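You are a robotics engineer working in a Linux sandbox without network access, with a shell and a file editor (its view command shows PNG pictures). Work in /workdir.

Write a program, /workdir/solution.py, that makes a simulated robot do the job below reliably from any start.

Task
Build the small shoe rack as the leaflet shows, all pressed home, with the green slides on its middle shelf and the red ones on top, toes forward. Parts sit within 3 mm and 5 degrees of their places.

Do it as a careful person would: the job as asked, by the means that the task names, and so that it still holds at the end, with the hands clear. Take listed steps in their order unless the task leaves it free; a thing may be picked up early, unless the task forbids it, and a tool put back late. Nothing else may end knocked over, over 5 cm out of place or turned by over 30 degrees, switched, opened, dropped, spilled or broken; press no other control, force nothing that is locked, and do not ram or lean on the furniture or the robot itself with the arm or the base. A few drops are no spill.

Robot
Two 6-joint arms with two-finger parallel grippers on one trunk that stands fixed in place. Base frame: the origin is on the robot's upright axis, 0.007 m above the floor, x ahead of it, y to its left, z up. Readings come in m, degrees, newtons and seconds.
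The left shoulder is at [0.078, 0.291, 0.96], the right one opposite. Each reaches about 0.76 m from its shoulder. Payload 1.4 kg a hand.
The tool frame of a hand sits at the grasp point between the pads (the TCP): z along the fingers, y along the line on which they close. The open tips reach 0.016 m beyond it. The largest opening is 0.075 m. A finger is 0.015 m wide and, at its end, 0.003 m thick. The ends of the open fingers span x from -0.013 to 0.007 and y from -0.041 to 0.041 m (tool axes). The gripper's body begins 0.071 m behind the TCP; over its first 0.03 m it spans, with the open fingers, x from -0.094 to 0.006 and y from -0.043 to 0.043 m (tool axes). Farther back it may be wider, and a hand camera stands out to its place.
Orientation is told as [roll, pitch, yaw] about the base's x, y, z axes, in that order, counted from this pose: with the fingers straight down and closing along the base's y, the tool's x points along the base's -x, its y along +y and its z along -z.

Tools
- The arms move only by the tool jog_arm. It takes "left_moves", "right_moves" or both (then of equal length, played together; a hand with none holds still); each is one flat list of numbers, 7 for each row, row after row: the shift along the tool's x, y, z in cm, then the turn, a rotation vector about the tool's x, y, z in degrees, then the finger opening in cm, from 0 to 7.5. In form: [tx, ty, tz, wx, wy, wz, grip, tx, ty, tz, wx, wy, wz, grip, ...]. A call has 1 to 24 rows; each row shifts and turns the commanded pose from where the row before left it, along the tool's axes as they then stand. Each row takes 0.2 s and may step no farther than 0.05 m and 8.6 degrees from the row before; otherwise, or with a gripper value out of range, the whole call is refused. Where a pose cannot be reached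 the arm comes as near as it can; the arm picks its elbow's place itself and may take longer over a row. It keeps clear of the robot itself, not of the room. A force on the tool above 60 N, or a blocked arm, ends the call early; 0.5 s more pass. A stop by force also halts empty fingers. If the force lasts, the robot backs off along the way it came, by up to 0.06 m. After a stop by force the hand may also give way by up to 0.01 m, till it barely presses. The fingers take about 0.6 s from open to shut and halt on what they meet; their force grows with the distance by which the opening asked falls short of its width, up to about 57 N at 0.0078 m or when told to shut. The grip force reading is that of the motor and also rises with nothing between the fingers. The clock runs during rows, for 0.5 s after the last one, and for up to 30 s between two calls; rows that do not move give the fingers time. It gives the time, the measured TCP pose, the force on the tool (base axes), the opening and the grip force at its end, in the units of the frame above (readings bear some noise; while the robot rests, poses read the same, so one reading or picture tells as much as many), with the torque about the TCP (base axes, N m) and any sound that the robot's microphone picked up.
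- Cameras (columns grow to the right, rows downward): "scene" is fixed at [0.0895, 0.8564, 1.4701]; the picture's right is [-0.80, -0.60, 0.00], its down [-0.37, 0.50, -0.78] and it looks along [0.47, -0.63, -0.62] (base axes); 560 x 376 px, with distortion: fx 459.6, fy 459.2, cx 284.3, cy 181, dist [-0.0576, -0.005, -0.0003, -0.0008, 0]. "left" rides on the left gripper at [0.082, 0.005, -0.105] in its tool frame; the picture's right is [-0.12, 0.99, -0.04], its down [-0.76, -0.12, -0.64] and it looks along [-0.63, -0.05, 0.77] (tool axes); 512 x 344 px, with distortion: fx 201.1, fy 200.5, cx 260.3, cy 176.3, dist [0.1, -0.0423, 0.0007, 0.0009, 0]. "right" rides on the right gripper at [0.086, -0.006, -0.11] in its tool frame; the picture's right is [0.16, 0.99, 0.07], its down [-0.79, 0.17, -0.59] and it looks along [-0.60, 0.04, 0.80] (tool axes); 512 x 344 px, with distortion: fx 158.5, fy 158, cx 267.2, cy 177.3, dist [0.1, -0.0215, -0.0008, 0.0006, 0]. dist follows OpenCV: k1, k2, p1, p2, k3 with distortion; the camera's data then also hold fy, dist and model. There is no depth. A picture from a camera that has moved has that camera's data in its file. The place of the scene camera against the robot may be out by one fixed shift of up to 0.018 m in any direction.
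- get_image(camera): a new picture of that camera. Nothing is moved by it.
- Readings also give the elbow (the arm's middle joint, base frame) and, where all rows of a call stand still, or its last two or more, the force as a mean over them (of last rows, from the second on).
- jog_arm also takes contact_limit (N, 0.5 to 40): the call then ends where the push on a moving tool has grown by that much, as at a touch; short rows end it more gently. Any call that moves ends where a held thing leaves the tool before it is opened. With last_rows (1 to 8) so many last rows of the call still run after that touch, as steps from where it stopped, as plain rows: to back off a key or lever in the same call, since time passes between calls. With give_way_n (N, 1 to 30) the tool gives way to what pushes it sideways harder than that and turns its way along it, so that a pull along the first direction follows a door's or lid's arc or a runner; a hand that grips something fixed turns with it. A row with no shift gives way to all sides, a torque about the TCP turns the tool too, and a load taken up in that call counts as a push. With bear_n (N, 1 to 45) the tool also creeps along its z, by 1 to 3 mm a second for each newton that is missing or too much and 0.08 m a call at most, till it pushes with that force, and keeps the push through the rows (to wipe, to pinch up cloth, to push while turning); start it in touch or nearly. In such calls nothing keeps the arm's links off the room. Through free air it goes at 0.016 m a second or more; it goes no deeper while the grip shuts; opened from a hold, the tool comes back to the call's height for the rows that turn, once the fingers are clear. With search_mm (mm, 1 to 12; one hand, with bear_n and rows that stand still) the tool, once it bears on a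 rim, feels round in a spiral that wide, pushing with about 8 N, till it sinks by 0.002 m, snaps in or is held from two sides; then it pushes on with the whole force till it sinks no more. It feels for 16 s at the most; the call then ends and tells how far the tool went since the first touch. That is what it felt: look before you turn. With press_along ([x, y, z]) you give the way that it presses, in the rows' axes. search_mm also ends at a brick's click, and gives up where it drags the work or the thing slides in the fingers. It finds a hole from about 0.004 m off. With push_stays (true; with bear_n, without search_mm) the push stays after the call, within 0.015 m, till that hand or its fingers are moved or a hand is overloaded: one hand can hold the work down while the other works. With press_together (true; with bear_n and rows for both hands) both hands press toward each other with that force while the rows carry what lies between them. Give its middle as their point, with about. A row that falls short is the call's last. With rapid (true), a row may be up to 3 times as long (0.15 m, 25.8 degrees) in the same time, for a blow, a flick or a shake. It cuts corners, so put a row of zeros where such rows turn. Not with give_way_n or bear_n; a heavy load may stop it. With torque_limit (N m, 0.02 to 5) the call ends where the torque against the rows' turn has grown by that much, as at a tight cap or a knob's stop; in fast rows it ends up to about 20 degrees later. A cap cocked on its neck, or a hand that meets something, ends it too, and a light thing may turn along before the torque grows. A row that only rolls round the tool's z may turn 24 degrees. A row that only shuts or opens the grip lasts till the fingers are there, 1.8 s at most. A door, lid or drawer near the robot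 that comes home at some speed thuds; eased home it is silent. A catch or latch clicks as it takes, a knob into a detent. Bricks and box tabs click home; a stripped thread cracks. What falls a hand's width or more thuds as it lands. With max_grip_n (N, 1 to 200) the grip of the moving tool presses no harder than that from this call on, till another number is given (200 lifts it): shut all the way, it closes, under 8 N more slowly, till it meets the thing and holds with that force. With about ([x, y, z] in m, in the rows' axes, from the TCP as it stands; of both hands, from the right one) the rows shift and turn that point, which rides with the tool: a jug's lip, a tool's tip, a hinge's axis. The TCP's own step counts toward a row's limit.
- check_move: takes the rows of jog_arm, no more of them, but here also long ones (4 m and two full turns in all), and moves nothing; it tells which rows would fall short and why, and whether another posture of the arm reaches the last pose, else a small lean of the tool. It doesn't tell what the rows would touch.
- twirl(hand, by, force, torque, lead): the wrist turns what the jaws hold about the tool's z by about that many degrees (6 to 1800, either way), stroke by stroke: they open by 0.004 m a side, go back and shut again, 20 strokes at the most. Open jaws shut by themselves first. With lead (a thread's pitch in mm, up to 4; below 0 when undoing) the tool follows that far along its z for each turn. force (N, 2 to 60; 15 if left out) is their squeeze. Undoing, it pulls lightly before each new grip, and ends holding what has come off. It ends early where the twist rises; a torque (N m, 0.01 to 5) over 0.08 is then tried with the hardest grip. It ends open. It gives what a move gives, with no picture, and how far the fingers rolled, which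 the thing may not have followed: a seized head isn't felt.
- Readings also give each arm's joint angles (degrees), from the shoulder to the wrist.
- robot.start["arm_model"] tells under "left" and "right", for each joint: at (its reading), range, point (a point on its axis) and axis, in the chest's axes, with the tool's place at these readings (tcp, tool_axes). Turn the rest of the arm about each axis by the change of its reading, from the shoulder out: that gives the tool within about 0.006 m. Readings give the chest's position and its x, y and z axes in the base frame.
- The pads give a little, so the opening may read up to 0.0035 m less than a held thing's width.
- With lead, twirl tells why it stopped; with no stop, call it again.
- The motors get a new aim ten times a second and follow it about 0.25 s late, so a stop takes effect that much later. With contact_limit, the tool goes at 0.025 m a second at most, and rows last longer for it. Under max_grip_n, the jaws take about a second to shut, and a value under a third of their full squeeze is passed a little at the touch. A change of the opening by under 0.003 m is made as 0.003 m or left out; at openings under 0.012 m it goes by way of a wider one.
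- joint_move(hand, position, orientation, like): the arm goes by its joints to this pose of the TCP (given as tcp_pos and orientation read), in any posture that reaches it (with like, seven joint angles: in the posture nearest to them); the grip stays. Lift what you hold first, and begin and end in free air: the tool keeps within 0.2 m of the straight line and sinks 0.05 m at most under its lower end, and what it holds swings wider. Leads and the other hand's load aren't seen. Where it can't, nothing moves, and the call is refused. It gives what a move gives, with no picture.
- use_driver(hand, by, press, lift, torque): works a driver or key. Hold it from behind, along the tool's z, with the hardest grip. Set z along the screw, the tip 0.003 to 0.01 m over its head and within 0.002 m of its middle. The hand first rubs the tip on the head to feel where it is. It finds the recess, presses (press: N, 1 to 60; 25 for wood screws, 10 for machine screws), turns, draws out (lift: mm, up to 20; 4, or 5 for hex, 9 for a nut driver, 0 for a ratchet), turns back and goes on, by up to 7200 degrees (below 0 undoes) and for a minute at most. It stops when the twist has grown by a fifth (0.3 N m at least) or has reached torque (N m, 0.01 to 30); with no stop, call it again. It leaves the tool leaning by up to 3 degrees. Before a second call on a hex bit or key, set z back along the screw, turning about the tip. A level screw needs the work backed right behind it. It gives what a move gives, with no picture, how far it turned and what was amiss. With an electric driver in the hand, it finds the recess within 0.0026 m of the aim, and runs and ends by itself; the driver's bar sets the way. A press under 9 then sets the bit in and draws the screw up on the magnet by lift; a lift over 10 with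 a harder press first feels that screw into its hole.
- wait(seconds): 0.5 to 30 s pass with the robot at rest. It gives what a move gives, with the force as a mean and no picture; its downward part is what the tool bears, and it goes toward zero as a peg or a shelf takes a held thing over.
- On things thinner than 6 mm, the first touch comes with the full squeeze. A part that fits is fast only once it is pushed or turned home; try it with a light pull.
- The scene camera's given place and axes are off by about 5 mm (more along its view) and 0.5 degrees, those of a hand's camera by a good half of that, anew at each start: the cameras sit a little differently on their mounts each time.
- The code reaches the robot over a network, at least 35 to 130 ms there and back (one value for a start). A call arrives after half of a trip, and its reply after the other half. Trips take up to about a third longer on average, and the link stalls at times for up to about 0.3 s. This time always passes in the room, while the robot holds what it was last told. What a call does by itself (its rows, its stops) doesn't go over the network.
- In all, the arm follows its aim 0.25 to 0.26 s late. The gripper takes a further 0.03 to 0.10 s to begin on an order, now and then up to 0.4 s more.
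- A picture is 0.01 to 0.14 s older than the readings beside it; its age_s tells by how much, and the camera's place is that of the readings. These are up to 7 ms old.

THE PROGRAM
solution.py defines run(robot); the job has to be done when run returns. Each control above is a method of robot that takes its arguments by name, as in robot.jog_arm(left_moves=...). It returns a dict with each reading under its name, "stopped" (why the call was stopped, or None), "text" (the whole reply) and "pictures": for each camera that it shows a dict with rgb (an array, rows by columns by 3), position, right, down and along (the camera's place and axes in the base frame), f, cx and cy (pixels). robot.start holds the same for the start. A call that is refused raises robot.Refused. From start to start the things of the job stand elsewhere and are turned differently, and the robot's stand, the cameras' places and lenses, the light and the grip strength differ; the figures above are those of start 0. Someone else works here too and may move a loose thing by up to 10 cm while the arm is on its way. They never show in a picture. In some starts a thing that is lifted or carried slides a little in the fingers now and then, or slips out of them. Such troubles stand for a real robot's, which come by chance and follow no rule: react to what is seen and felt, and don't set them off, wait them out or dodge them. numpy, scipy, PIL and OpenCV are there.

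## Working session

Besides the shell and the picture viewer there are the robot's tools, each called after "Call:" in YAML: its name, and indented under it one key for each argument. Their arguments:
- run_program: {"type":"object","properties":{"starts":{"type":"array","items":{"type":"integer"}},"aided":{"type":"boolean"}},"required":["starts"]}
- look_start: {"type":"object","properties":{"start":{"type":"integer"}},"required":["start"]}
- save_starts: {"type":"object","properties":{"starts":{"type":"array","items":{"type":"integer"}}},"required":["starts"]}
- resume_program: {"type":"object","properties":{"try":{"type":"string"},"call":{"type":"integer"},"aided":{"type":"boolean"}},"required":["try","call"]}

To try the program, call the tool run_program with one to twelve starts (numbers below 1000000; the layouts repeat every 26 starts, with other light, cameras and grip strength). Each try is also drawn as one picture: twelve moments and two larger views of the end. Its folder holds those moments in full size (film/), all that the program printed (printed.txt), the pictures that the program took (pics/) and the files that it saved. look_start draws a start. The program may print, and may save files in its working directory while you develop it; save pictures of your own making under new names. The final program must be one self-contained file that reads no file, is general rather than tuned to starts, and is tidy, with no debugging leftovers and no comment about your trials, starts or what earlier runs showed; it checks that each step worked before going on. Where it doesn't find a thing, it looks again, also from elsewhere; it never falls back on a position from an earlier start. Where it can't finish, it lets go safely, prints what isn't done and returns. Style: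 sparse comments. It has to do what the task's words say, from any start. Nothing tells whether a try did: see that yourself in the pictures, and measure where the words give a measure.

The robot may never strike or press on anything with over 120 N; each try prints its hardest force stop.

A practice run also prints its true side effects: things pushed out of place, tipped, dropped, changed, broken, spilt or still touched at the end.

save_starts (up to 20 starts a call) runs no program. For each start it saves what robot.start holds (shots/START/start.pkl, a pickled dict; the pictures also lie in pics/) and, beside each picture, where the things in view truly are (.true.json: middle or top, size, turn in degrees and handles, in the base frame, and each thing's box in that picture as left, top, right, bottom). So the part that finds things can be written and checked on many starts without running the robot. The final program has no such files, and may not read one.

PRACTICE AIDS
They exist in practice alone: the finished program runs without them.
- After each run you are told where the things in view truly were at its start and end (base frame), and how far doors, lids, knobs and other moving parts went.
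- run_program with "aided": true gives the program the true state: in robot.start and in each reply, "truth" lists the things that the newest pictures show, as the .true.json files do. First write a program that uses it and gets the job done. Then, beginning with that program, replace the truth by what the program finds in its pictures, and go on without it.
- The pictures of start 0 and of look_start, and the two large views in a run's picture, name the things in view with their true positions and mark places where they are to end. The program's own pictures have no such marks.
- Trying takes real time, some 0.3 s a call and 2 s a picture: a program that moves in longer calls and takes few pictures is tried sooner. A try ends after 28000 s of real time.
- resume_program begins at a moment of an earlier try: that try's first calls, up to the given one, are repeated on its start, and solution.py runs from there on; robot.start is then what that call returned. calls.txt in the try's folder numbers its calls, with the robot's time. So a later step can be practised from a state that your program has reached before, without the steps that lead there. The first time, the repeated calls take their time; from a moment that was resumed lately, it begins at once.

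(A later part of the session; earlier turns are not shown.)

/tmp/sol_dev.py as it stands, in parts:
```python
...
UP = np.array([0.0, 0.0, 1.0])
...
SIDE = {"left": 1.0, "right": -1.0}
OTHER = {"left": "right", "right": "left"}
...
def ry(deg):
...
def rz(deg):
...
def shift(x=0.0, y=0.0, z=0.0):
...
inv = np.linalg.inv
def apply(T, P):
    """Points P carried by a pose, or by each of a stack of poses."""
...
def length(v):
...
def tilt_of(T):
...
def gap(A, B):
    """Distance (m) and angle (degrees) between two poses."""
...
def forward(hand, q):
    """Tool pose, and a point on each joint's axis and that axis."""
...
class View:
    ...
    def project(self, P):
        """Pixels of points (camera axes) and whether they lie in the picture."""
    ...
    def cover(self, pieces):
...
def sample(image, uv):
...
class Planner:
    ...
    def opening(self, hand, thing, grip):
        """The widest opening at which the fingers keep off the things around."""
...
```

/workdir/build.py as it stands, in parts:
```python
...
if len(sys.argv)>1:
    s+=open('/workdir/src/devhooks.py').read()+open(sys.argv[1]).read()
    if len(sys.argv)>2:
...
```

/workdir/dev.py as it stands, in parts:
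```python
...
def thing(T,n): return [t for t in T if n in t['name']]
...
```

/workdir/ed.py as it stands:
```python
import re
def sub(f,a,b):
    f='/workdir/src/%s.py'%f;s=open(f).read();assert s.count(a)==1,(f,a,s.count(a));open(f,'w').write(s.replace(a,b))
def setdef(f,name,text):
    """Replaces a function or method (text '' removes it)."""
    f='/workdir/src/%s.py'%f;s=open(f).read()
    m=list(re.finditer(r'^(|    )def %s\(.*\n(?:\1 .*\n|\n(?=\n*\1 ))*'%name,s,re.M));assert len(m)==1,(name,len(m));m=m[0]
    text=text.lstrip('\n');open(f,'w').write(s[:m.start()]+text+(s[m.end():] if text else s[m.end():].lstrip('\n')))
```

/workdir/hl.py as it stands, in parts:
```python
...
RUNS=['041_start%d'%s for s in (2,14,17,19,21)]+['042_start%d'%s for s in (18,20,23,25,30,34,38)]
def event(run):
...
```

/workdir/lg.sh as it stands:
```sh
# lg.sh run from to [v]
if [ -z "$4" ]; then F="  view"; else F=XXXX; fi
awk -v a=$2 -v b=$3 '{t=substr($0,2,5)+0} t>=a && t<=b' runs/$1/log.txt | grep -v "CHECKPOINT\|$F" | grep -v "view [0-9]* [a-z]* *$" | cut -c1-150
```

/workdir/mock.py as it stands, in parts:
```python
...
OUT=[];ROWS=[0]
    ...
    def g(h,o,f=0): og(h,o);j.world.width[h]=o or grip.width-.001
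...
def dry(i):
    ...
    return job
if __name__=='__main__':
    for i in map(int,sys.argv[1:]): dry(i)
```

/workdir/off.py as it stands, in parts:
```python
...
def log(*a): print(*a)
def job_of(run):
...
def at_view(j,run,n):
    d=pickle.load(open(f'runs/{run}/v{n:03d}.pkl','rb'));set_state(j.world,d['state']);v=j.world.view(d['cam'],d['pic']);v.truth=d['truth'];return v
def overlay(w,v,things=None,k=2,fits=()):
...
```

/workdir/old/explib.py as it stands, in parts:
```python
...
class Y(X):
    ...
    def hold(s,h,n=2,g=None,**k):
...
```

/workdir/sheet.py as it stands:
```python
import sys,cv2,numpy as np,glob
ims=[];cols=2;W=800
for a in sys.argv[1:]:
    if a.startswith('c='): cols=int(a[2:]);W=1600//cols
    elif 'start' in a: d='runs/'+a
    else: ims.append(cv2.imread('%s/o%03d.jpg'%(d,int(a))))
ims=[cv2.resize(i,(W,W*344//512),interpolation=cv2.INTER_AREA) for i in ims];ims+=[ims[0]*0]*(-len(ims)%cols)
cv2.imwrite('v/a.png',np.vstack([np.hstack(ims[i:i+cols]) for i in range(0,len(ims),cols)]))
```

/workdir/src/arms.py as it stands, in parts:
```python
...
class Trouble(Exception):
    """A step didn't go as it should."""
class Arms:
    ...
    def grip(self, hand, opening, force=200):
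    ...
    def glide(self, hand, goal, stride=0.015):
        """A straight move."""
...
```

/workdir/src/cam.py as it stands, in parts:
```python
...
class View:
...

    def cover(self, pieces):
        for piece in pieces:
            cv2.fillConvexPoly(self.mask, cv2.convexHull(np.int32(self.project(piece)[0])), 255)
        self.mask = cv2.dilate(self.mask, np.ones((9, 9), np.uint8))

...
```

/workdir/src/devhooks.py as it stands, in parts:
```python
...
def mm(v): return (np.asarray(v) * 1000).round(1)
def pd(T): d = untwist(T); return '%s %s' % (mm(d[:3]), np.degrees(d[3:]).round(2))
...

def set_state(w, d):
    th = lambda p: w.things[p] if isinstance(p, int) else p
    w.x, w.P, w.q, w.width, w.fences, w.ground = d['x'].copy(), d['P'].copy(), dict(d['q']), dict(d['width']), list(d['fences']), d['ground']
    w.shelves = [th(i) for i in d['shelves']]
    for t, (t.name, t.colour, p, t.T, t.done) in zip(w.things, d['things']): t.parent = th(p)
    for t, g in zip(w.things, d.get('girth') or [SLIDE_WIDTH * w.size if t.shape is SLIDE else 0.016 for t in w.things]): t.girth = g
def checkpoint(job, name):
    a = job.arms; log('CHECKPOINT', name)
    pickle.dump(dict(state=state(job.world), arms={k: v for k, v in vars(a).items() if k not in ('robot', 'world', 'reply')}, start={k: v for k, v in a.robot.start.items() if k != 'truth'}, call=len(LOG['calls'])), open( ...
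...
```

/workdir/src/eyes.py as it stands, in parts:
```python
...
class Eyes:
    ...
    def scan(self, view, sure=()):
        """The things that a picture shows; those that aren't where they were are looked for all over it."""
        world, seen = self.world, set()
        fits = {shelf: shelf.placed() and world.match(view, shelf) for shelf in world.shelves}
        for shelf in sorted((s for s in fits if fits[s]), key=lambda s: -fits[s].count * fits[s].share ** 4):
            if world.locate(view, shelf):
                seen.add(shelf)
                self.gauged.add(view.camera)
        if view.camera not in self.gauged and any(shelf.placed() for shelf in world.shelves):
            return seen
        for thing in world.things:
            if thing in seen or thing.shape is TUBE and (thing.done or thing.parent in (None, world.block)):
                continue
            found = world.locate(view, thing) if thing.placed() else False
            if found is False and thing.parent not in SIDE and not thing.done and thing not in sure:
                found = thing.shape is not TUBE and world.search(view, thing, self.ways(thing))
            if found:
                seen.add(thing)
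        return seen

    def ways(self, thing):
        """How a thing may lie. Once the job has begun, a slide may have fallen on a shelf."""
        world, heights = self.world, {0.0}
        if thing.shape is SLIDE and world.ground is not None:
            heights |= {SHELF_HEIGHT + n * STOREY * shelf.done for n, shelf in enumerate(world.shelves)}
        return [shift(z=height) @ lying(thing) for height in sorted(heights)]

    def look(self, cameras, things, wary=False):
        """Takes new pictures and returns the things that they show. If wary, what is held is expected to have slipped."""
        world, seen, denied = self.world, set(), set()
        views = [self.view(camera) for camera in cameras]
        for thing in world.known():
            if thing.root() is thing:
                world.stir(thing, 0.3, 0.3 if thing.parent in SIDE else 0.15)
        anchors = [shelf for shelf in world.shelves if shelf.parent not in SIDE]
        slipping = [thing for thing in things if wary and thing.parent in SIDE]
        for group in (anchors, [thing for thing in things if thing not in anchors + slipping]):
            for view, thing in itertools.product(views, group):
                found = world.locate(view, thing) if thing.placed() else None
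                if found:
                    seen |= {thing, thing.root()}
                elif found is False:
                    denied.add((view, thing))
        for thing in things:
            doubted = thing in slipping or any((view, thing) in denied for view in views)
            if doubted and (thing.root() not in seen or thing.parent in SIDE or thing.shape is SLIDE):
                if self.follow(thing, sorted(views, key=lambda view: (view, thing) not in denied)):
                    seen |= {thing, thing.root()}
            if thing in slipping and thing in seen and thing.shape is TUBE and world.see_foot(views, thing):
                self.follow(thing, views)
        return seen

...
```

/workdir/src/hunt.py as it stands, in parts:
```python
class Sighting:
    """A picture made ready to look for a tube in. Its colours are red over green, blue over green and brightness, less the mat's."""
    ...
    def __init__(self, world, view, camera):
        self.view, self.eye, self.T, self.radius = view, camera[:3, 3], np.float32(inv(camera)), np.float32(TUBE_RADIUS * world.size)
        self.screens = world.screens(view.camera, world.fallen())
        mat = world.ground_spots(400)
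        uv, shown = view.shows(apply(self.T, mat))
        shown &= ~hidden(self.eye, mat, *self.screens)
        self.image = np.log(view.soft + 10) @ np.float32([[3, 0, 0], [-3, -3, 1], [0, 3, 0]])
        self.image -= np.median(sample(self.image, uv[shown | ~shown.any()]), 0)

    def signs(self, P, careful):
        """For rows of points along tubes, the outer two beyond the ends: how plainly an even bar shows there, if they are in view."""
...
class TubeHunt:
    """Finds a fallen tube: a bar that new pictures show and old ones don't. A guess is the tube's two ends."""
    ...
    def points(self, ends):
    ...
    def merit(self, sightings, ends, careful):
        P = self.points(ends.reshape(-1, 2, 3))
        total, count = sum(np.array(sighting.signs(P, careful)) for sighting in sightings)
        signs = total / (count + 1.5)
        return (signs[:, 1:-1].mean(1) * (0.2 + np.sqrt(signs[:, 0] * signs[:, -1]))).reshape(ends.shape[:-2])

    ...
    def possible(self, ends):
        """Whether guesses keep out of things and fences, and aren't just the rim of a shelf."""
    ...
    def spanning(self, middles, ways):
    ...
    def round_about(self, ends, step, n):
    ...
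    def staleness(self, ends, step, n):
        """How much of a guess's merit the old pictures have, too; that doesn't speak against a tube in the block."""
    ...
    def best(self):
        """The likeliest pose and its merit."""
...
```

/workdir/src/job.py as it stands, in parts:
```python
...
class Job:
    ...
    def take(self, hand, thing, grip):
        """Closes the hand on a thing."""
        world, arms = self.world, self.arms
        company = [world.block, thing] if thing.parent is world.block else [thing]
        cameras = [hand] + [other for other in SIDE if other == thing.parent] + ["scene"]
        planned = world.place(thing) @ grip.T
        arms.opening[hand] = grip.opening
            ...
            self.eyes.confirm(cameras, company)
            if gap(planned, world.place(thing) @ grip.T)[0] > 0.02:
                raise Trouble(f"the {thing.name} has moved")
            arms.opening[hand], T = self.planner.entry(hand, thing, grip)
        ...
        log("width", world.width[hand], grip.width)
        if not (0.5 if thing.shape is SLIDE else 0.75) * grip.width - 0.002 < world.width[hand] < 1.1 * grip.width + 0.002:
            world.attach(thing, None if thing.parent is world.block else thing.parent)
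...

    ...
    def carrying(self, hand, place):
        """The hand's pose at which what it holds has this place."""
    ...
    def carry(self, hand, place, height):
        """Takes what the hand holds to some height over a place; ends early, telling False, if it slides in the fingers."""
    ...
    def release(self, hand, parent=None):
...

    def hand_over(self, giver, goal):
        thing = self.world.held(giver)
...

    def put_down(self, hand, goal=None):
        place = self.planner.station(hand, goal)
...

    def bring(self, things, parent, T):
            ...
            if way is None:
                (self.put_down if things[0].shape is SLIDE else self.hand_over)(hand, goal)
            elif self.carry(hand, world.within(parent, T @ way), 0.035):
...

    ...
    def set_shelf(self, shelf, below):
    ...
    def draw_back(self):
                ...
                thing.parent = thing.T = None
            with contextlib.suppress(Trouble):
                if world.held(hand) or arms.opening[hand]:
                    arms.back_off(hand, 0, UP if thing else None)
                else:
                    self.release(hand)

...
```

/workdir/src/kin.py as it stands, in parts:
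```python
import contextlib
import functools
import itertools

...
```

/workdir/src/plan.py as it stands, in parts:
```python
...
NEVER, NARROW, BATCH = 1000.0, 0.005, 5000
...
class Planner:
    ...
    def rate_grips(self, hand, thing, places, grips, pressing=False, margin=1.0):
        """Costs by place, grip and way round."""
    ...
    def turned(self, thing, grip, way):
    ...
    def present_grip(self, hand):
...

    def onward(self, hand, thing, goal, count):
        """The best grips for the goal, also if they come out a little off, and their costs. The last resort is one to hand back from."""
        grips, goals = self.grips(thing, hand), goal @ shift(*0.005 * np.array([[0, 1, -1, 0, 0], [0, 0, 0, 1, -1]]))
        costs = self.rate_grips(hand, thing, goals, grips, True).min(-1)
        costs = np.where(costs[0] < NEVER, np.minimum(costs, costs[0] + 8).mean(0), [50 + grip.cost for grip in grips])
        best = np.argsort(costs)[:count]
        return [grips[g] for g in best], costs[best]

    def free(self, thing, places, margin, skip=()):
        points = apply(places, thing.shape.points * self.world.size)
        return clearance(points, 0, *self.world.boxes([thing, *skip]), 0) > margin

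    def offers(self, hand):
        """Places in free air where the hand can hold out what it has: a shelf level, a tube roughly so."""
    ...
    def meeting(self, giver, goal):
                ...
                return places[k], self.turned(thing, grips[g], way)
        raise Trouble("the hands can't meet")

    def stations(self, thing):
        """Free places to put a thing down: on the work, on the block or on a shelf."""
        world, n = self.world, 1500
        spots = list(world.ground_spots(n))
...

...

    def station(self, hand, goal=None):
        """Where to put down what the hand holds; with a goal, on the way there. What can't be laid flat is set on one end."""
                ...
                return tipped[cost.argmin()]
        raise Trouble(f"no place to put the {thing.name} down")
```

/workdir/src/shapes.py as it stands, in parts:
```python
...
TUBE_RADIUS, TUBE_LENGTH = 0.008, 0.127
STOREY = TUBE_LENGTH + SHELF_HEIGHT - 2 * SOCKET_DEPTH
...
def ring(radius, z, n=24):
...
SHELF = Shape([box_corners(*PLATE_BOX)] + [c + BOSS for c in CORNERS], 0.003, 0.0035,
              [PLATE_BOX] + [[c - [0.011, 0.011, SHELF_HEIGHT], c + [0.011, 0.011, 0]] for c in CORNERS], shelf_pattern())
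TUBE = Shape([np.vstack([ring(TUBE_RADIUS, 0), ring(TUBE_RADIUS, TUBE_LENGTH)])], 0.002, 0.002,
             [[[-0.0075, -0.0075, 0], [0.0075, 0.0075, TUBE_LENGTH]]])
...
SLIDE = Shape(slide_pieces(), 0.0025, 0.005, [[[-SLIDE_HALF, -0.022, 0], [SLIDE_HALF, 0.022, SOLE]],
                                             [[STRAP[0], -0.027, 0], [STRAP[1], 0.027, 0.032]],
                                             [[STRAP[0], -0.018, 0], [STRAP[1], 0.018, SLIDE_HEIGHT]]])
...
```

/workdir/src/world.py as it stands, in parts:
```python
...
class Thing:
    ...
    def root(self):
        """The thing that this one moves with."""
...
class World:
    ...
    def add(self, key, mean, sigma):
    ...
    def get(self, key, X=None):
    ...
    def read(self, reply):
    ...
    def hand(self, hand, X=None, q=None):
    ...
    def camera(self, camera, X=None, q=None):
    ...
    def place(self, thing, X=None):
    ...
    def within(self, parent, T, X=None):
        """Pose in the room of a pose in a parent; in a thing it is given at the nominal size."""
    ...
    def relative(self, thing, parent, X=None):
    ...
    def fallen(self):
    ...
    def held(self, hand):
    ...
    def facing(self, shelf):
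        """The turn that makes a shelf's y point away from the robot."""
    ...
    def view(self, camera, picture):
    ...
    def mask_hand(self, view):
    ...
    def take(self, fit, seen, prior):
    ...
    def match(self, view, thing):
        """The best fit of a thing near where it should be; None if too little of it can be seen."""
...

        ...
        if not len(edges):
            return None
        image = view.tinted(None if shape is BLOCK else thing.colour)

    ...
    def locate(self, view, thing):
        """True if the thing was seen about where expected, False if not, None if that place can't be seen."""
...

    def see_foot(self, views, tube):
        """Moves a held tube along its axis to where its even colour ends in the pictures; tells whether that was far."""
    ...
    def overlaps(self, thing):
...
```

View /workdir/v/a.png

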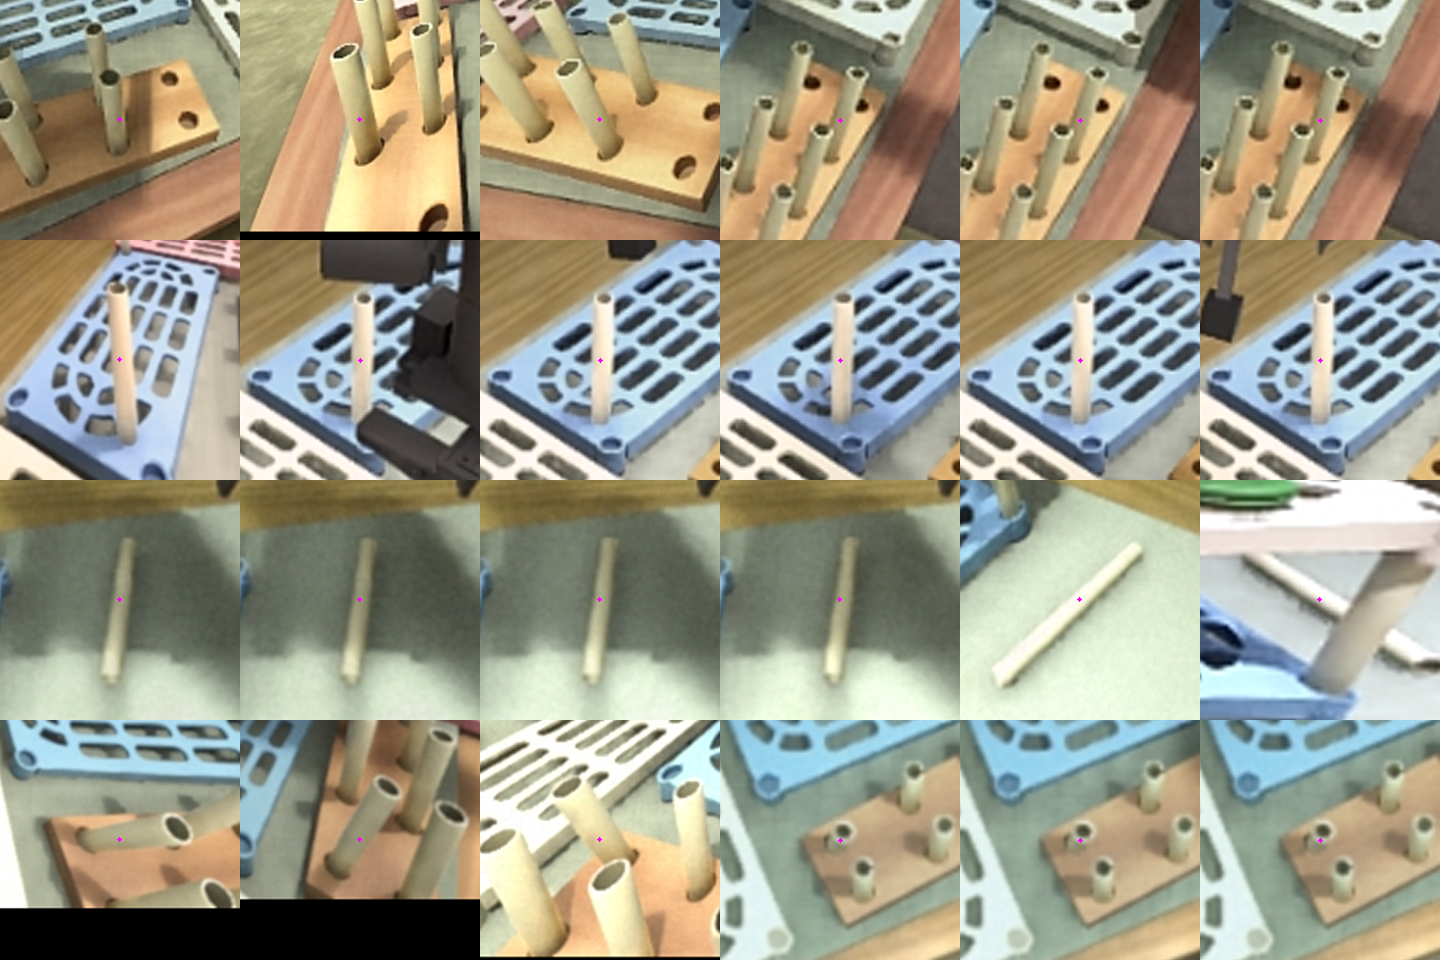

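```bash
cd /workdir && cat >> hl.py <<'EOF'
def hunt_of(run,with_close=False):
    j,old,new,close,c,u,d=event(run);w=j.world;O=[];N=[]
    for n in new+close*with_close: v=at_view(j,run,n);N.append(Sighting(w,v,w.camera(v.camera)))
    for n in old:
        v=at_view(j,run,n);q=w.q.get(v.camera);at_view(j,run,new[-1]);O.append(Sighting(w,v,w.camera(v.camera,q=q)))
    at_view(j,run,new[-1])
    for t in w.fallen(): t.T=None
    return TubeHunt(w,O,N),c,u
def true_ends(H,c,u):
    W=rz(np.arange(0,360,4))@ry(u['tilt'])@UP;E=H.spanning(c[None,None],W[:,None]);E=E[[H.merit(H.new,E,True).argmax()]]
    for s in (.001,.0007): X=H.round_about(E,s,100)[0];E=X[[H.merit(H.new,X,True).argmax()]]
    return E
EOF
cat > t32.py <<'EOF'
exec(open('hl.py').read());np.set_printoptions(precision=2)
for run in ['042_start%d'%s for s in (20,23,34,38)]:
    H,c,u=hunt_of(run);E=true_ends(H,c,u)
    print(run,H.merit(H.new,E,True),H.merit(H.new,E,False),H.staleness(E,.002,60),H.possible(E),mm(E[0].mean(0)-c))
    for s in H.new[:9]:
        P=H.points(E);a,b=s.signs(P,True)
        if b.sum()>1:
            C=apply(s.T,P);uv=s.view.project(C)[0];print(' ',s.view.camera,np.int32(100*a[0]/(b[0]+1e-9)),sample(s.image,uv)[0,[2,5,7]].ravel())
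EOF
python t32.py
```

```text
042_start20 [0.06] [0.26] [0.] [ True] [-1.5  2.3  0. ]
  scene [ 0  0  0  0  0 41 68 38 44 98] [ 0.5  -0.62 -0.1   0.34 -0.32  0.08  0.23 -0.26  0.21]
  right [ 0  0 16 24 57 69 81 62 43 81] [ 0.55 -0.77 -0.16  0.25 -0.34  0.17  0.16 -0.3   0.28]
  left [ 0  0 16 27 56 43 49 33 33 87] [ 0.57 -0.54 -0.32  0.19 -0.25  0.02  0.14 -0.18  0.13]
  right [ 0  0  0  0  0  0 83 26 13 98] [ 0.15 -0.35  0.24  0.17 -0.38  0.22  0.12 -0.26  0.27]
  right [ 0  0 25 61 61 47 40 28  3 92] [ 0.32 -0.37 -0.38  0.24 -0.39 -0.22  0.17 -0.31 -0.16]
042_start23 [0.1] [0.47] [0.01] [ True] [-2.2  0.6  0. ]
  left [ 0 21 71 86 78 77 51 56 40  0] [ 0.22 -0.09  0.18  0.08 -0.11  0.29 -0.03 -0.05  0.33]
  right [ 0  0 19 54 42 46 70 11  0  0] [ 0.13 -0.04 -0.01  0.19 -0.12  0.16  0.09 -0.02  0.21]
  scene [ 0 47 85 86 79 89 96 88 80 85] [ 0.23 -0.14  0.19  0.24 -0.16  0.26  0.24 -0.15  0.3 ]
  left [ 0 17 55 93 81 79 94 71 62 97] [ 0.2  -0.11  0.12  0.25 -0.21  0.24  0.21 -0.21  0.26]
  right [ 0  0  0 15 25 27 17 31 44 99] [ 0.03 -0.02 -0.16  0.25 -0.22 -0.19  0.26 -0.18 -0.1 ]
  scene [ 0 40 77 85 78 89 86 76 59 82] [ 0.2  -0.09  0.15  0.22 -0.13  0.25  0.16 -0.07  0.3 ]
  left [ 0  4 47 53 57 69 43 32 19 99] [ 0.13  0.03  0.21 -0.08 -0.15  0.43 -0.14 -0.02  0.45]
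042_start34 [0.19] [0.15] [0.02] [ True] [-0.4 -2.   0.9]
  scene [84  8 15 22  0  0  0 29  6  0] [ 0.06 -0.02  0.09  0.19 -0.24  0.01  0.1  -0.13  0.05]
  left [99 16  0  0  0 36 47 36 22  0] [ 0.24 -0.32 -0.07  0.12 -0.11  0.12  0.13 -0.18  0.06]
  right [79 42 49 53 54 48 52 49 48 77] [0.2  0.17 0.06 0.18 0.09 0.06 0.19 0.04 0.06]
  scene [85 46 48 44  0  0  0  2  4  0] [ 0.07 -0.05  0.22  0.2  -0.27  0.12  0.22 -0.39 -0.5 ]
  left [77 23  0  0  0  0  0  0  0  0] [ 0.21 -0.23  0.03  0.26 -0.13  0.04  0.07  0.05  0.23]
  scene [89 44 27  7  0  0  0  8 12  0] [ 0.14 -0.22 -0.03  0.22 -0.25  0.11  0.17 -0.36 -0.29]
  right [88 23 47 27 22 27 20 19 12 93] [ 0.21 -0.26 -0.05  0.26 -0.29 -0.29  0.23 -0.33 -0.31]
042_start38 [0.09] [0.4] [0.] [ True] [ 0.9  0.6 -0. ]
  scene [ 0  0 91 92 92 92 92 88 86 20] [ 0.34 -0.08  0.13  0.33 -0.05  0.13  0.33 -0.04  0.13]
  left [ 0  0 22 54 67 68 74 51 63 99] [ 0.41 -0.42 -0.27  0.2  -0.28 -0.03  0.16 -0.22  0.04]
  scene [ 0  0 91 92 92 92 92 89 88 20] [ 0.29 -0.1   0.17  0.3  -0.07  0.18  0.3  -0.06  0.17]
  left [ 0  0 31 83 83 88 77 47 42 79] [ 0.32 -0.4   0.2   0.19 -0.23  0.36  0.19 -0.17  0.4 ]
  right [ 0  0  0 23 54 60 27 17 12 49] [ 0.21 -0.11  0.19  0.3  -0.36  0.23  0.18 -0.27  0.32]
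  scene [ 0  0 91 92 92 92 91 88 85 24] [ 0.33 -0.09  0.12  0.33 -0.08  0.12  0.33 -0.07  0.1 ]
  left [ 0  0 64 71 78 71 79 47 41 99] [ 0.28 -0.37 -0.05  0.19 -0.25  0.    0.19 -0.19  0.05]
  right [ 0  0 14 26 61 71 66  6  8 95] [ 0.6  -0.76 -0.11  0.28 -0.34  0.27  0.19 -0.25  0.35]
```

```bash
cd /workdir && cat > e.py <<'EOF'
from ed import *
sub('hunt','''        self.view, self.eye, self.T, self.radius = view, camera[:3, 3], np.float32(inv(camera)), np.float32(TUBE_RADIUS * world.size)
''','''        self.view, self.eye, self.T = copy.deepcopy(view), camera[:3, 3], np.float32(inv(camera))
        self.view.cover([apply(self.T @ world.place(tube), TUBE.points * world.size) for tube in world.tubes if tube.parent], 1)
        self.radius = np.float32(TUBE_RADIUS * world.size)
''')
sub('cam','''    def cover(self, pieces):
        for piece in pieces:
''','''    def cover(self, pieces, margin=4):
        for piece in pieces:
''')
sub('cam','np.ones((9, 9), np.uint8))','None, iterations=margin)')
sub('hunt','signs = total / (count + 1.5)','signs = (total + np.r_[0.7, [0.1] * 8, 0.7]) / (count + 1.5)')
sub('kin','import contextlib\n','import contextlib\nimport copy\n')
EOF
python e.py; cat > t33.py <<'EOF'
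exec(open('hl.py').read());np.set_printoptions(precision=2)
for run in RUNS[int(sys.argv[1])::2]:
    if not event(run): continue
    H,c,u=hunt_of(run);E=true_ends(H,c,u);w=H.world;T,m=H.best();e=(apply(T,UP*H.long/2)-c)
    s='%s true %.2f tilt %d | best %.2f tilt %.0f across %.0f along %.0f'%(run,H.merit(H.new,E,True)[0]-H.staleness(E,.002,60)[0],u['tilt'],m,tilt_of(T),mm(length((e@T[:3,:3])[:2])),mm(e@T[:3,2]))
    if length(e)>.02: s+=' at %s'%(c+e)
    else:
        op=H.possible;H.possible=lambda X:op(X)&(length(X.mean(1)-c)>.07);T,m=H.best();s+=' | next %.2f %s tilt %.0f'%(m,apply(T,UP*H.long/2),tilt_of(T))
    print(s,flush=True)
EOF
python t33.py 0 > /tmp/a & python t33.py 1 > /tmp/b; wait; sort /tmp/a /tmp/b; python -c "
exec(open('off.py').read());print(TUBE.points.shape)"
```

```text
041_start14 true 0.22 tilt 0 | best 0.22 tilt 2 across 1 along 0 | next 0.19 [ 0.35 -0.14  0.79] tilt 93
041_start17 true 0.43 tilt 87 | best 0.50 tilt 92 across 4 along 2 | next 0.25 [0.37 0.27 0.92] tilt 93
041_start19 true 0.19 tilt 90 | best 0.25 tilt 86 across 4 along -7 | next 0.24 [ 0.23 -0.18  0.81] tilt 6
041_start2 true 0.48 tilt 90 | best 0.48 tilt 89 across 1 along 3 | next 0.18 [0.42 0.11 0.78] tilt 92
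041_start21 true 0.36 tilt 1 | best 0.29 tilt 2 across 5 along 16 | next 0.21 [0.23 0.12 0.83] tilt 6
042_start18 true 0.82 tilt 90 | best 0.82 tilt 89 across 3 along 0 | next 0.22 [ 0.3  -0.15  0.85] tilt 5
042_start20 true 0.25 tilt 0 | best 0.27 tilt 4 across 6 along 1 | next 0.14 [ 0.36 -0.12  0.82] tilt 5
042_start23 true 0.40 tilt 0 | best 0.40 tilt 2 across 3 along -0 | next 0.22 [ 0.4  -0.06  0.78] tilt 109
042_start25 true 0.32 tilt 1 | best 0.34 tilt 4 across 5 along -1 | next 0.31 [0.42 0.09 0.79] tilt 97
042_start30 true 0.45 tilt 1 | best 0.46 tilt 0 across 1 along 1 | next 0.20 [0.53 0.13 0.92] tilt 91
042_start34 true 0.18 tilt 90 | best 0.19 tilt 95 across 296 along 228 at [0.44 0.09 0.92]
042_start38 true 0.35 tilt 8 | best 0.35 tilt 10 across 2 along -2 | next 0.16 [ 0.32 -0.1   0.85] tilt 4
(24, 3)
```

```bash
cd /workdir && cat > e.py <<'EOF'
from ed import *
sub('job','''            if gap(planned, world.place(thing) @ grip.T)[0] > 0.02:
''','''            if gap(planned, world.place(thing) @ grip.T)[0] > 0.02 or thing in world.fallen() and world.overlaps(thing):
''')
sub('job','''        if not (0.5 if thing.shape is SLIDE else 0.75) * grip.width - 0.002 <''','''        if not {SLIDE: 0.5, SHELF: 0.75, TUBE: 0.95}[thing.shape] * grip.width - 0.002 <''')
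EOF
python e.py; grep -h -B6 "width 0" runs/03[0-9]*/log.txt runs/04*/log.txt | grep "width 0\|> take" | awk '/take/{t=($0~/tube/)} /width/{if(t)print $(NF-1)-$NF}' | sort -n | awk '{a[NR]=$1}END{print NR,a[1],a[2],a[3],a[4],a[5],a[10],a[int(NR/2)],a[NR]}'; bash lg.sh 042_start15 247 262 v; python sheet.py c=3 042_start15 $(bash lg.sh 042_start15 247 262 v | grep -o "view [0-9]*" | cut -c6-); cat > t30.py <<'EOF'
exec(open('off.py').read())
run='042_start15';M=pickle.load(open(f'runs/{run}/moves.pkl','rb'))
for m in M:
    if 247<=m[8]<=263: print(m[0],round(m[8]),'aim',m[4].round(1),'q',m[5].round(1),m[7],forward(m[0],m[5])[0][:3,3].round(3))
EOF
python t30.py
```

```text
0        
[  247 #185] > take left cream shelf1 tilt 42
[  252 #188]   view 91 left !cr1(395,0.68,6.1)
[  252 #188]   view 92 scene bl2(502,0.98,0.1) cr1(350,0.97,0.1) pi0(592,1.00,0.4)
[  254 #191]   view 93 left !cr1(205,0.37,2.4)
[  254 #191]   view 94 scene bl2(503,0.99,0.0) cr1(295,0.93,0.1) pi0(592,1.00,0.2)
[  256 #194]   view 95 left !cr1(190,0.40,2.5) !cr1(189,0.40,2.5) !cr1(218,0.46,2.0) cr1(403,0.88,2.7)
[  256 #194]   view 96 scene bl2(490,0.98,0.1) !cr1(15,0.05,0.1) pi0(592,1.00,0.1) !cr1(15,0.05,0.1) cr1(246,0.92,4.1) cr1(177,0.67,1.4)
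[  256 #194] grip miss [-7.8 -3.6 -9.2] [-0.44 -2.46  1.4 ] nudge 0.0 30.0
[  262 #196] width 0.0 0.007453585242837051
[  262 #196] TROUBLE the fingers missed the cream shelf
[  262 #196] > draw_back
[  262 #196] > release left
left 252 aim [-36.   70.8  32.6  45.5 -34.9  48. ] q [-36.   69.8  34.4  45.1 -34.5  47.4] [-2.1  1.6  0.8] [ 0.515 -0.114  0.837]
left 254 aim [-35.7  71.4  35.4  42.7 -35.1  47.8] q [-35.7  70.6  36.4  42.7 -34.7  47.5] [-0.3 -0.8  0.9] [ 0.516 -0.112  0.82 ]
left 256 aim [-35.8  73.4  39.4  36.7 -34.8  47.5] q [-35.8  72.3  39.1  35.5 -36.3  47.4] [-3.9  3.4  9.5] [ 0.521 -0.122  0.799]
left 260 aim [-36.3  81.7  22.3  46.3 -34.1  46.7] q [-36.2  78.4  26.8  40.4 -35.8  47.4] [-2.1  3.4  7.9] [ 0.53  -0.133  0.802]
left 262 aim [-36.3  81.7  22.3  46.3 -34.1  46.7] q [-36.2  78.   27.6  39.3 -35.7  47.2] [ 2.2  1.3 11.3] [ 0.532 -0.133  0.803]
```

View /workdir/v/a.png

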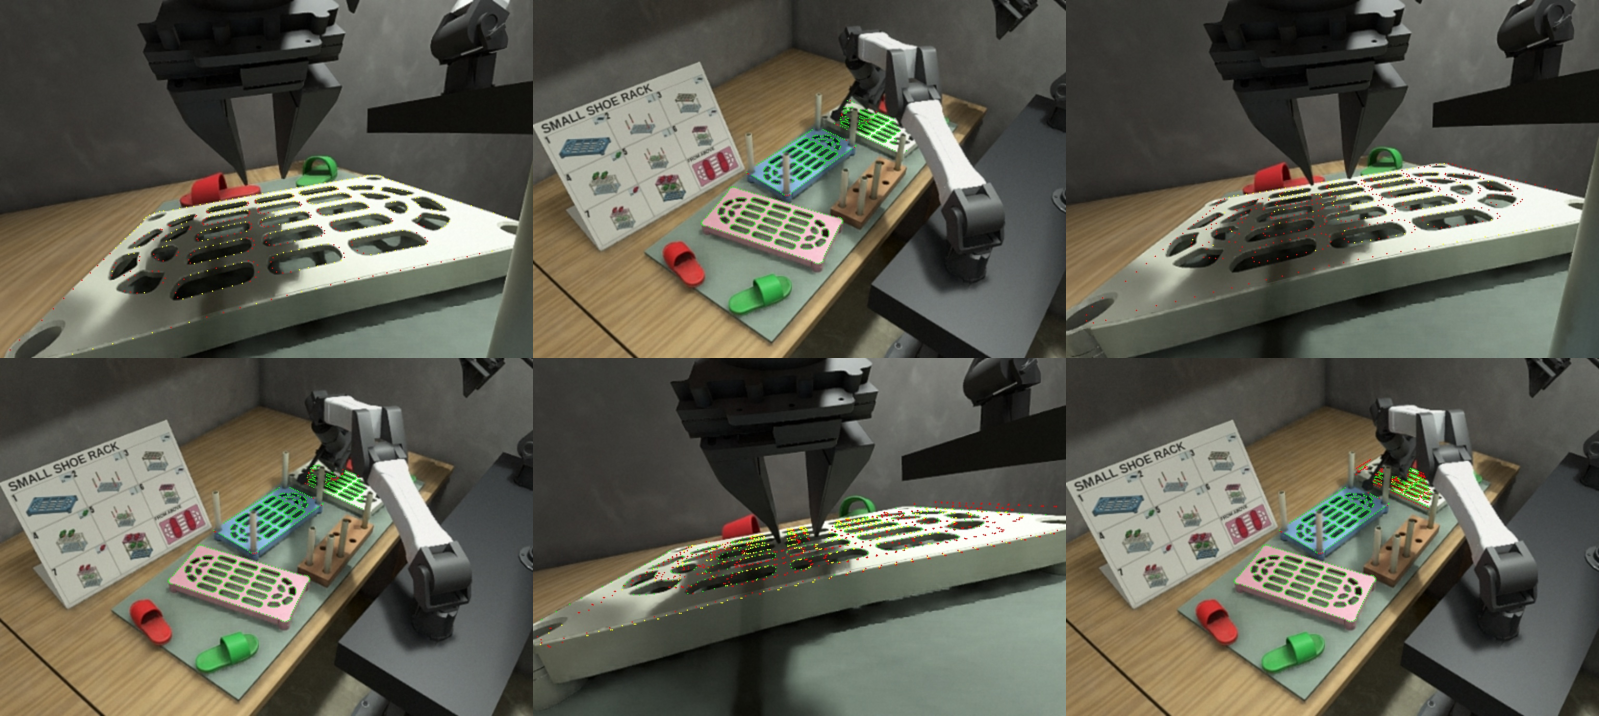

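```bash
cd /workdir && cat > t30.py <<'EOF'
exec(open('off.py').read())
run='042_start15';j=job_of(run);w=j.world
for n in (91,93,95):
  for k in (1,2,4,6):
    v=at_view(j,run,n);cr=w.shelves[1];H=w.hand('left');at=w.at['left','play'];w.P[at,at]+=np.diag(w.PLAY**2)*(k*k-1)
    f=w.match(v,cr);w.take(f,f.seen,f.prior);print(n,k,f.count,'%.2f %.1f blur %.1f'%(f.share,f.surprise,f.blur),pd(inv(H)@w.hand('left')),w.get(('left','play'))[:6].round(1))
print(w.get(('left','joints')),w.get(('left','sag')),np.sqrt(np.diag(w.P))[w.at['left','sag']])
import re
L=open(f'runs/{run}/log.txt').read();n=int(re.findall(r'view (\d+) ',L.split("can't meet")[1])[0]);v=at_view(j,run,n);p=j.planner
goal=w.within(w.shelves[0],w.facing(w.shelves[0])@shift(z=STOREY));th=w.held('right');print(w.size,p.present_grip('right').T)
pl=p.offers('right');g,a=p.onward('left',th,goal,70);print(len(pl),[(round(x.cost,1),round(y)) for x,y in zip(g,a)])
EOF
python t30.py 2>&1 | sed 's/np.float64//g'; grep -h "width 0\|> take" runs/03[0-9]*/log.txt runs/04*/log.txt | awk '/take/{t=($0~/tube/)} /width/{if(t)print $(NF-1)-$NF}' | sort -g | awk '{a[NR]=$1}END{print NR,a[1],a[2],a[3],a[4],a[5],a[10],a[int(NR/2)],a[NR]}'
```

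```text
91 1 389 0.67 6.1 blur 0.6 [ 1.8 -7.6  5. ] [ 1.28  0.4  -0.39] [-0.3  0.2  0.2  0.7 -0.4  0. ]
91 2 490 0.85 4.1 blur 1.0 [ 1.3 -9.9  6.1] [1.64 0.47 0.03] [-0.6  0.2  0.3  0.9 -0.5  0.4]
91 4 512 0.89 2.4 blur 1.9 [  1.2 -11.    6.1] [1.61 0.61 0.17] [-0.7  0.2  0.4  0.9 -0.3  0.4]
91 6 527 0.91 1.9 blur 2.9 [  1.2 -11.4   6. ] [1.5  0.61 0.15] [-0.8  0.2  0.4  0.8 -0.2  0.3]
93 1 183 0.33 1.6 blur 0.5 [ 2.  -0.8  1. ] [ 0.08  0.35 -0.29] [-0.   0.1  0.1  0.1  0.2 -0.1]
93 2 455 0.82 4.4 blur 1.0 [ -0.2 -10.8   6.7] [1.72 0.42 0.26] [-0.8  0.2  0.3  0.9 -0.5  0.5]
93 4 475 0.86 2.5 blur 1.9 [ -0.3 -11.9   6.8] [1.68 0.58 0.36] [-0.9  0.2  0.3  0.9 -0.3  0.5]
93 6 496 0.90 1.9 blur 2.8 [ -0.3 -12.3   6.7] [1.54 0.62 0.32] [-1.   0.1  0.4  0.8 -0.2  0.3]
95 1 137 0.27 2.3 blur 0.5 [-2.7 -1.2 -0.6] [ 0.19 -0.32 -0.37] [-0.1 -0.1 -0.1  0.1 -0.3 -0.4]
95 2 220 0.46 1.9 blur 0.9 [ 4.8  1.2 -1.2] [ 0.02  0.21 -0.43] [ 0.4  0.1  0.1  0.2 -0.   0.1]
95 4 245 0.47 3.5 blur 1.8 [ -9.1 -14.4   9.1] [1.66 0.17 0.38] [-1.6 -0.   0.   0.6 -0.2 -0.4]
95 6 295 0.64 3.0 blur 2.6 [  4.8 -13.2  -1.9] [3.32 0.01 1.35] [ 0.1 -0.2  0.5  2.8 -2.2  3.3]
[ 1.1455  0.4652 -0.531   3.5166  0.8395 -0.016 ] [ 0.1736  0.8378 -0.43  ] [0.4156 1.2448 2.5947]
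0.9319176592189994 [[-0.9692 -0.0002  0.2461 -0.0029]
 [-0.0001  1.      0.0004  0.0614]
 [-0.2461  0.0003 -0.9692 -0.0013]
 [ 0.      0.      0.      1.    ]]
500 [(0.1, 2), (0.2, 2), (0.1, 2), (0.3, 2), (0.0, 2), (0.4, 2), (0.5, 2), (0.5, 2), (0.6, 2), (0.1, 2), (0.7, 2), (0.8, 2), (0.1, 2), (0.2, 2), (0.8, 2), (0.8, 2), (0.7, 2), (0.6, 2), (0.5, 2), (0.5, 2), (0.3, 2), (0.4, 2), (0.3, 2), (0.2, 2), (0.4, 3), (0.1, 3), (0.5, 3), (0.1, 3), (0.5, 5), (0.0, 5), (12.0, 7), (12.1, 8), (12.1, 8), (12.2, 8), (12.0, 8), (12.2, 8), (12.1, 8), (12.2, 8), (12.2, 8), (12.3, 8), (12.3, 8), (12.4, 8), (12.4, 8), (12.4, 8), (12.4, 8), (12.5, 8), (12.5, 8), (12.6, 8), (12.6, 8), (12.7, 8), (12.7, 8), (12.8, 8), (12.2, 8), (12.8, 8), (12.8, 8), (12.8, 8), (12.1, 8), (0.1, 50), (0.1, 50), (0.2, 50), (0.3, 50), (0.4, 50), (0.5, 50), (0.5, 51), (0.6, 51), (0.6, 51), (0.7, 51), (0.7, 51), (0.8, 51), (0.8, 51)]
425 -0.00252754 -0.00165528 -0.00160852 -0.00156408 -0.00155186 -0.00152092 -0.00112843 -0.000690782
```

```bash
cd /workdir && cat > e.py <<'EOF'
from ed import *
setdef('job','hand_over','''    def hand_over(self, giver, meeting):
        thing, (place, grip) = self.world.held(giver), meeting
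        if self.carry(giver, place, 0):
            self.take(OTHER[giver], thing, grip)
            self.release(giver)
''')
setdef('job','put_down','''    def put_down(self, hand, place):
        if self.carry(hand, place, 0.03):
            self.arms.glide(hand, self.carrying(hand, place), 0.01)
            self.release(hand)

    def regrip(self, hand, goal):
        """Works towards a hold that suits the goal; failing that, towards any other hold."""
        thing, meet, lay = self.world.held(hand), (self.planner.meeting, self.hand_over), (self.planner.station, self.put_down)
        for aim, (plan, act) in itertools.product((goal, None), {TUBE: [meet], SHELF: [meet, lay], SLIDE: [lay]}[thing.shape]):
            found = plan(hand, aim)
            if found is not None:
                return act(hand, found)
        raise Trouble(f"the {thing.name} can't be gripped anew")
''')
sub('job','(self.put_down if things[0].shape is SLIDE else self.hand_over)(hand, goal)','self.regrip(hand, goal)')
sub('job','''                with contextlib.suppress(Trouble):
                    if self.world.held(hand):
                        self.put_down(hand)
''','''                place = self.world.held(hand) and self.planner.station(hand, None)
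                with contextlib.suppress(Trouble):
                    if place is not None:
                        self.put_down(hand, place)
''')
sub('plan','''        raise Trouble("the hands can't meet")\n''','        return None\n')
sub('plan','''        raise Trouble(f"no place to put the {thing.name} down")\n''','        return None\n')
sub('plan','def station(self, hand, goal=None):','def station(self, hand, goal):')
setdef('plan','onward','''    def onward(self, hand, thing, goal, count):
        """The best grips and their costs; with a goal, those that suit it, also if they come out a little off."""
        grips = self.grips(thing, hand)
        if goal is None:
            costs = self.world.rng.normal([3 + grip.cost for grip in grips], 0.5)
        else:
            costs = self.rate_grips(hand, thing, goal @ shift(*np.vstack([0 * UP, ring(0.005, 0, 4)]).T), grips, True).min(-1)
            costs = np.where(costs[0] < NEVER, np.minimum(costs, costs[0] + 8).mean(0), NEVER)
        best = np.argsort(costs)[:count]
        return [grips[g] for g in best], costs[best]
''')
sub('plan','world, n = self.world, 1500','world, n = self.world, 8000 if thing.shape is SHELF else 1500')
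sub('eyes','''                if found:
                    seen |= {thing, thing.root()}
                elif found is False:
                    denied.add((view, thing))
''','''                if found:
                    seen |= {thing, thing.root()}
                    sound.add(view)
                elif found is False:
                    denied.add((view, thing))
            for view, thing in list(denied):
                if view not in sound and view.camera in SIDE and thing in seen and world.regauge(view, thing):
                    denied.remove((view, thing))
                    sound.add(view)
''')
sub('eyes','world, seen, denied = self.world, set(), set()','world, seen, denied, sound = self.world, set(), set(), set()')
sub('world','''    def see_foot(self''','''    def regauge(self, view, thing):
        """Tells whether a hand's camera missed a thing only because the arm is farther off than usual."""
        before, at = self.P.copy(), self.at[view.camera, "play"]
        self.P[at, at] += np.diag(4 * self.PLAY) ** 2
        fit = self.match(view, thing)
        if fit and fit.share > 0.8 and self.locate(view, thing):
            return True
        self.P = before
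        return False

    def see_foot(self''')
EOF
python e.py; cat > t30.py <<'EOF'
exec(open('mock.py').read().replace("if __name__","if 0 and __name__"))
opick=Planner.pick
def pick(p,things,goal):
    if things[0].name=='cream shelf' and not hasattr(p,'once'):
        p.once=1;w=p.world;th=things[0];h='right' if w.relative(th,w.shelves[0])[0,3]*w.facing(w.shelves[0])[0,0]>0 else 'left'
        G=[g for g in p.grips(th,h) if g.cost<1];c=p.rate_grips(h,th,w.place(th),G);g,way=np.unravel_index(c.argmin(),c.shape);return h,th,p.turned(th,G[g],way)
    return opick(p,things,goal)
Planner.pick=pick
for n in ('hand_over','put_down'):
    def f(j,*a,o=getattr(Job,n),n=n): OUT.append(n[0].upper());o(j,*a)
    setattr(Job,n,f)
osteps=Job.steps;Job.steps=lambda j:list(osteps(j))[:5]
for i in map(int,sys.argv[1:]): dry(i)
EOF
python t30.py 15 0 3 5 7 8 9 > /tmp/a & python t30.py 10 11 13 22 25 16 17 > /tmp/b; wait; cat /tmp/a /tmp/b
```

```text
15 l41 l29 l18 l11 r14 H l44 | 167s sim 8s cpu
0 r41 l29 r17 l11 r14 H l44 | 167s sim 9s cpu
3 l47 l29 l24 l11 l14 H r90 | 168s sim 11s cpu
5 l41 r29 l17 r11 l14 H r41 | 165s sim 11s cpu
7 r41 l29 r11 r23 l14 H r89 | 168s sim 8s cpu
8 l35 r11 l11 r11 r14 H l90 | 162s sim 9s cpu
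9 l29 r23 l11 r11 r14 H l41 | 169s sim 11s cpu
10 l41 l30 l17 l11 l14 H r41 | 164s sim 9s cpu
11 l17 r17 l11 r11 l14 H r44 | 161s sim 10s cpu
13 l41 r35 l11 r11 l14 H r41 | 166s sim 11s cpu
22 l29 l18 l11 l11 l14 | 149s sim 9s cpu
25 l29 r29 l11 l11 r14 H l41 | 165s sim 38s cpu
16 l35 r17 l11 r11 l14 H r90 | 165s sim 8s cpu
17 l23 l17 l11 l11 l14 | 142s sim 6s cpu
```

```bash
cd /workdir && cat > t34.py <<'EOF'
exec(open('mock.py').read().replace("if __name__","if 0 and __name__"))
s=open('src/devhooks.py').read();exec(s[s.index('def set_state'):s.index('def checkpoint')])
for n in ('hand_over','put_down'):
    def f(j,*a,o=getattr(Job,n),n=n): OUT.append(n[0].upper());o(j,*a)
    setattr(Job,n,f)
import re
run='042_start15';c=pickle.load(open(f'runs/{run}/c4.pkl','rb'));j=Job(type('R',(),dict(start=c['start'])));w=j.world
for h in SIDE: w.mask_hand(w.lens[h])
L=open(f'runs/{run}/log.txt').read();n=int(re.findall(r'view (\d+) ',L.split("can't meet")[1])[0])
for k in range(3):
    OUT.clear();set_state(w,pickle.load(open(f'runs/{run}/v{n:03d}.pkl','rb'))['state']);j.arms.aim=dict(w.q);j.arms.opening['right']=0;j.arms.snaps=0;t=time.time()
    try: j.set_shelf(w.shelves[1],w.shelves[0])
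    except Trouble as e: OUT.append(str(e))
    print(OUT,time.time()-t)
EOF
python t34.py
```

```text
['P', 'l21'] 5.28964376449585
['P', 'l15'] 4.711455821990967
['P', 'l-3'] 6.334704637527466
```

```bash
cd /workdir && python build.py x5.py
```

```text
(no output)
```

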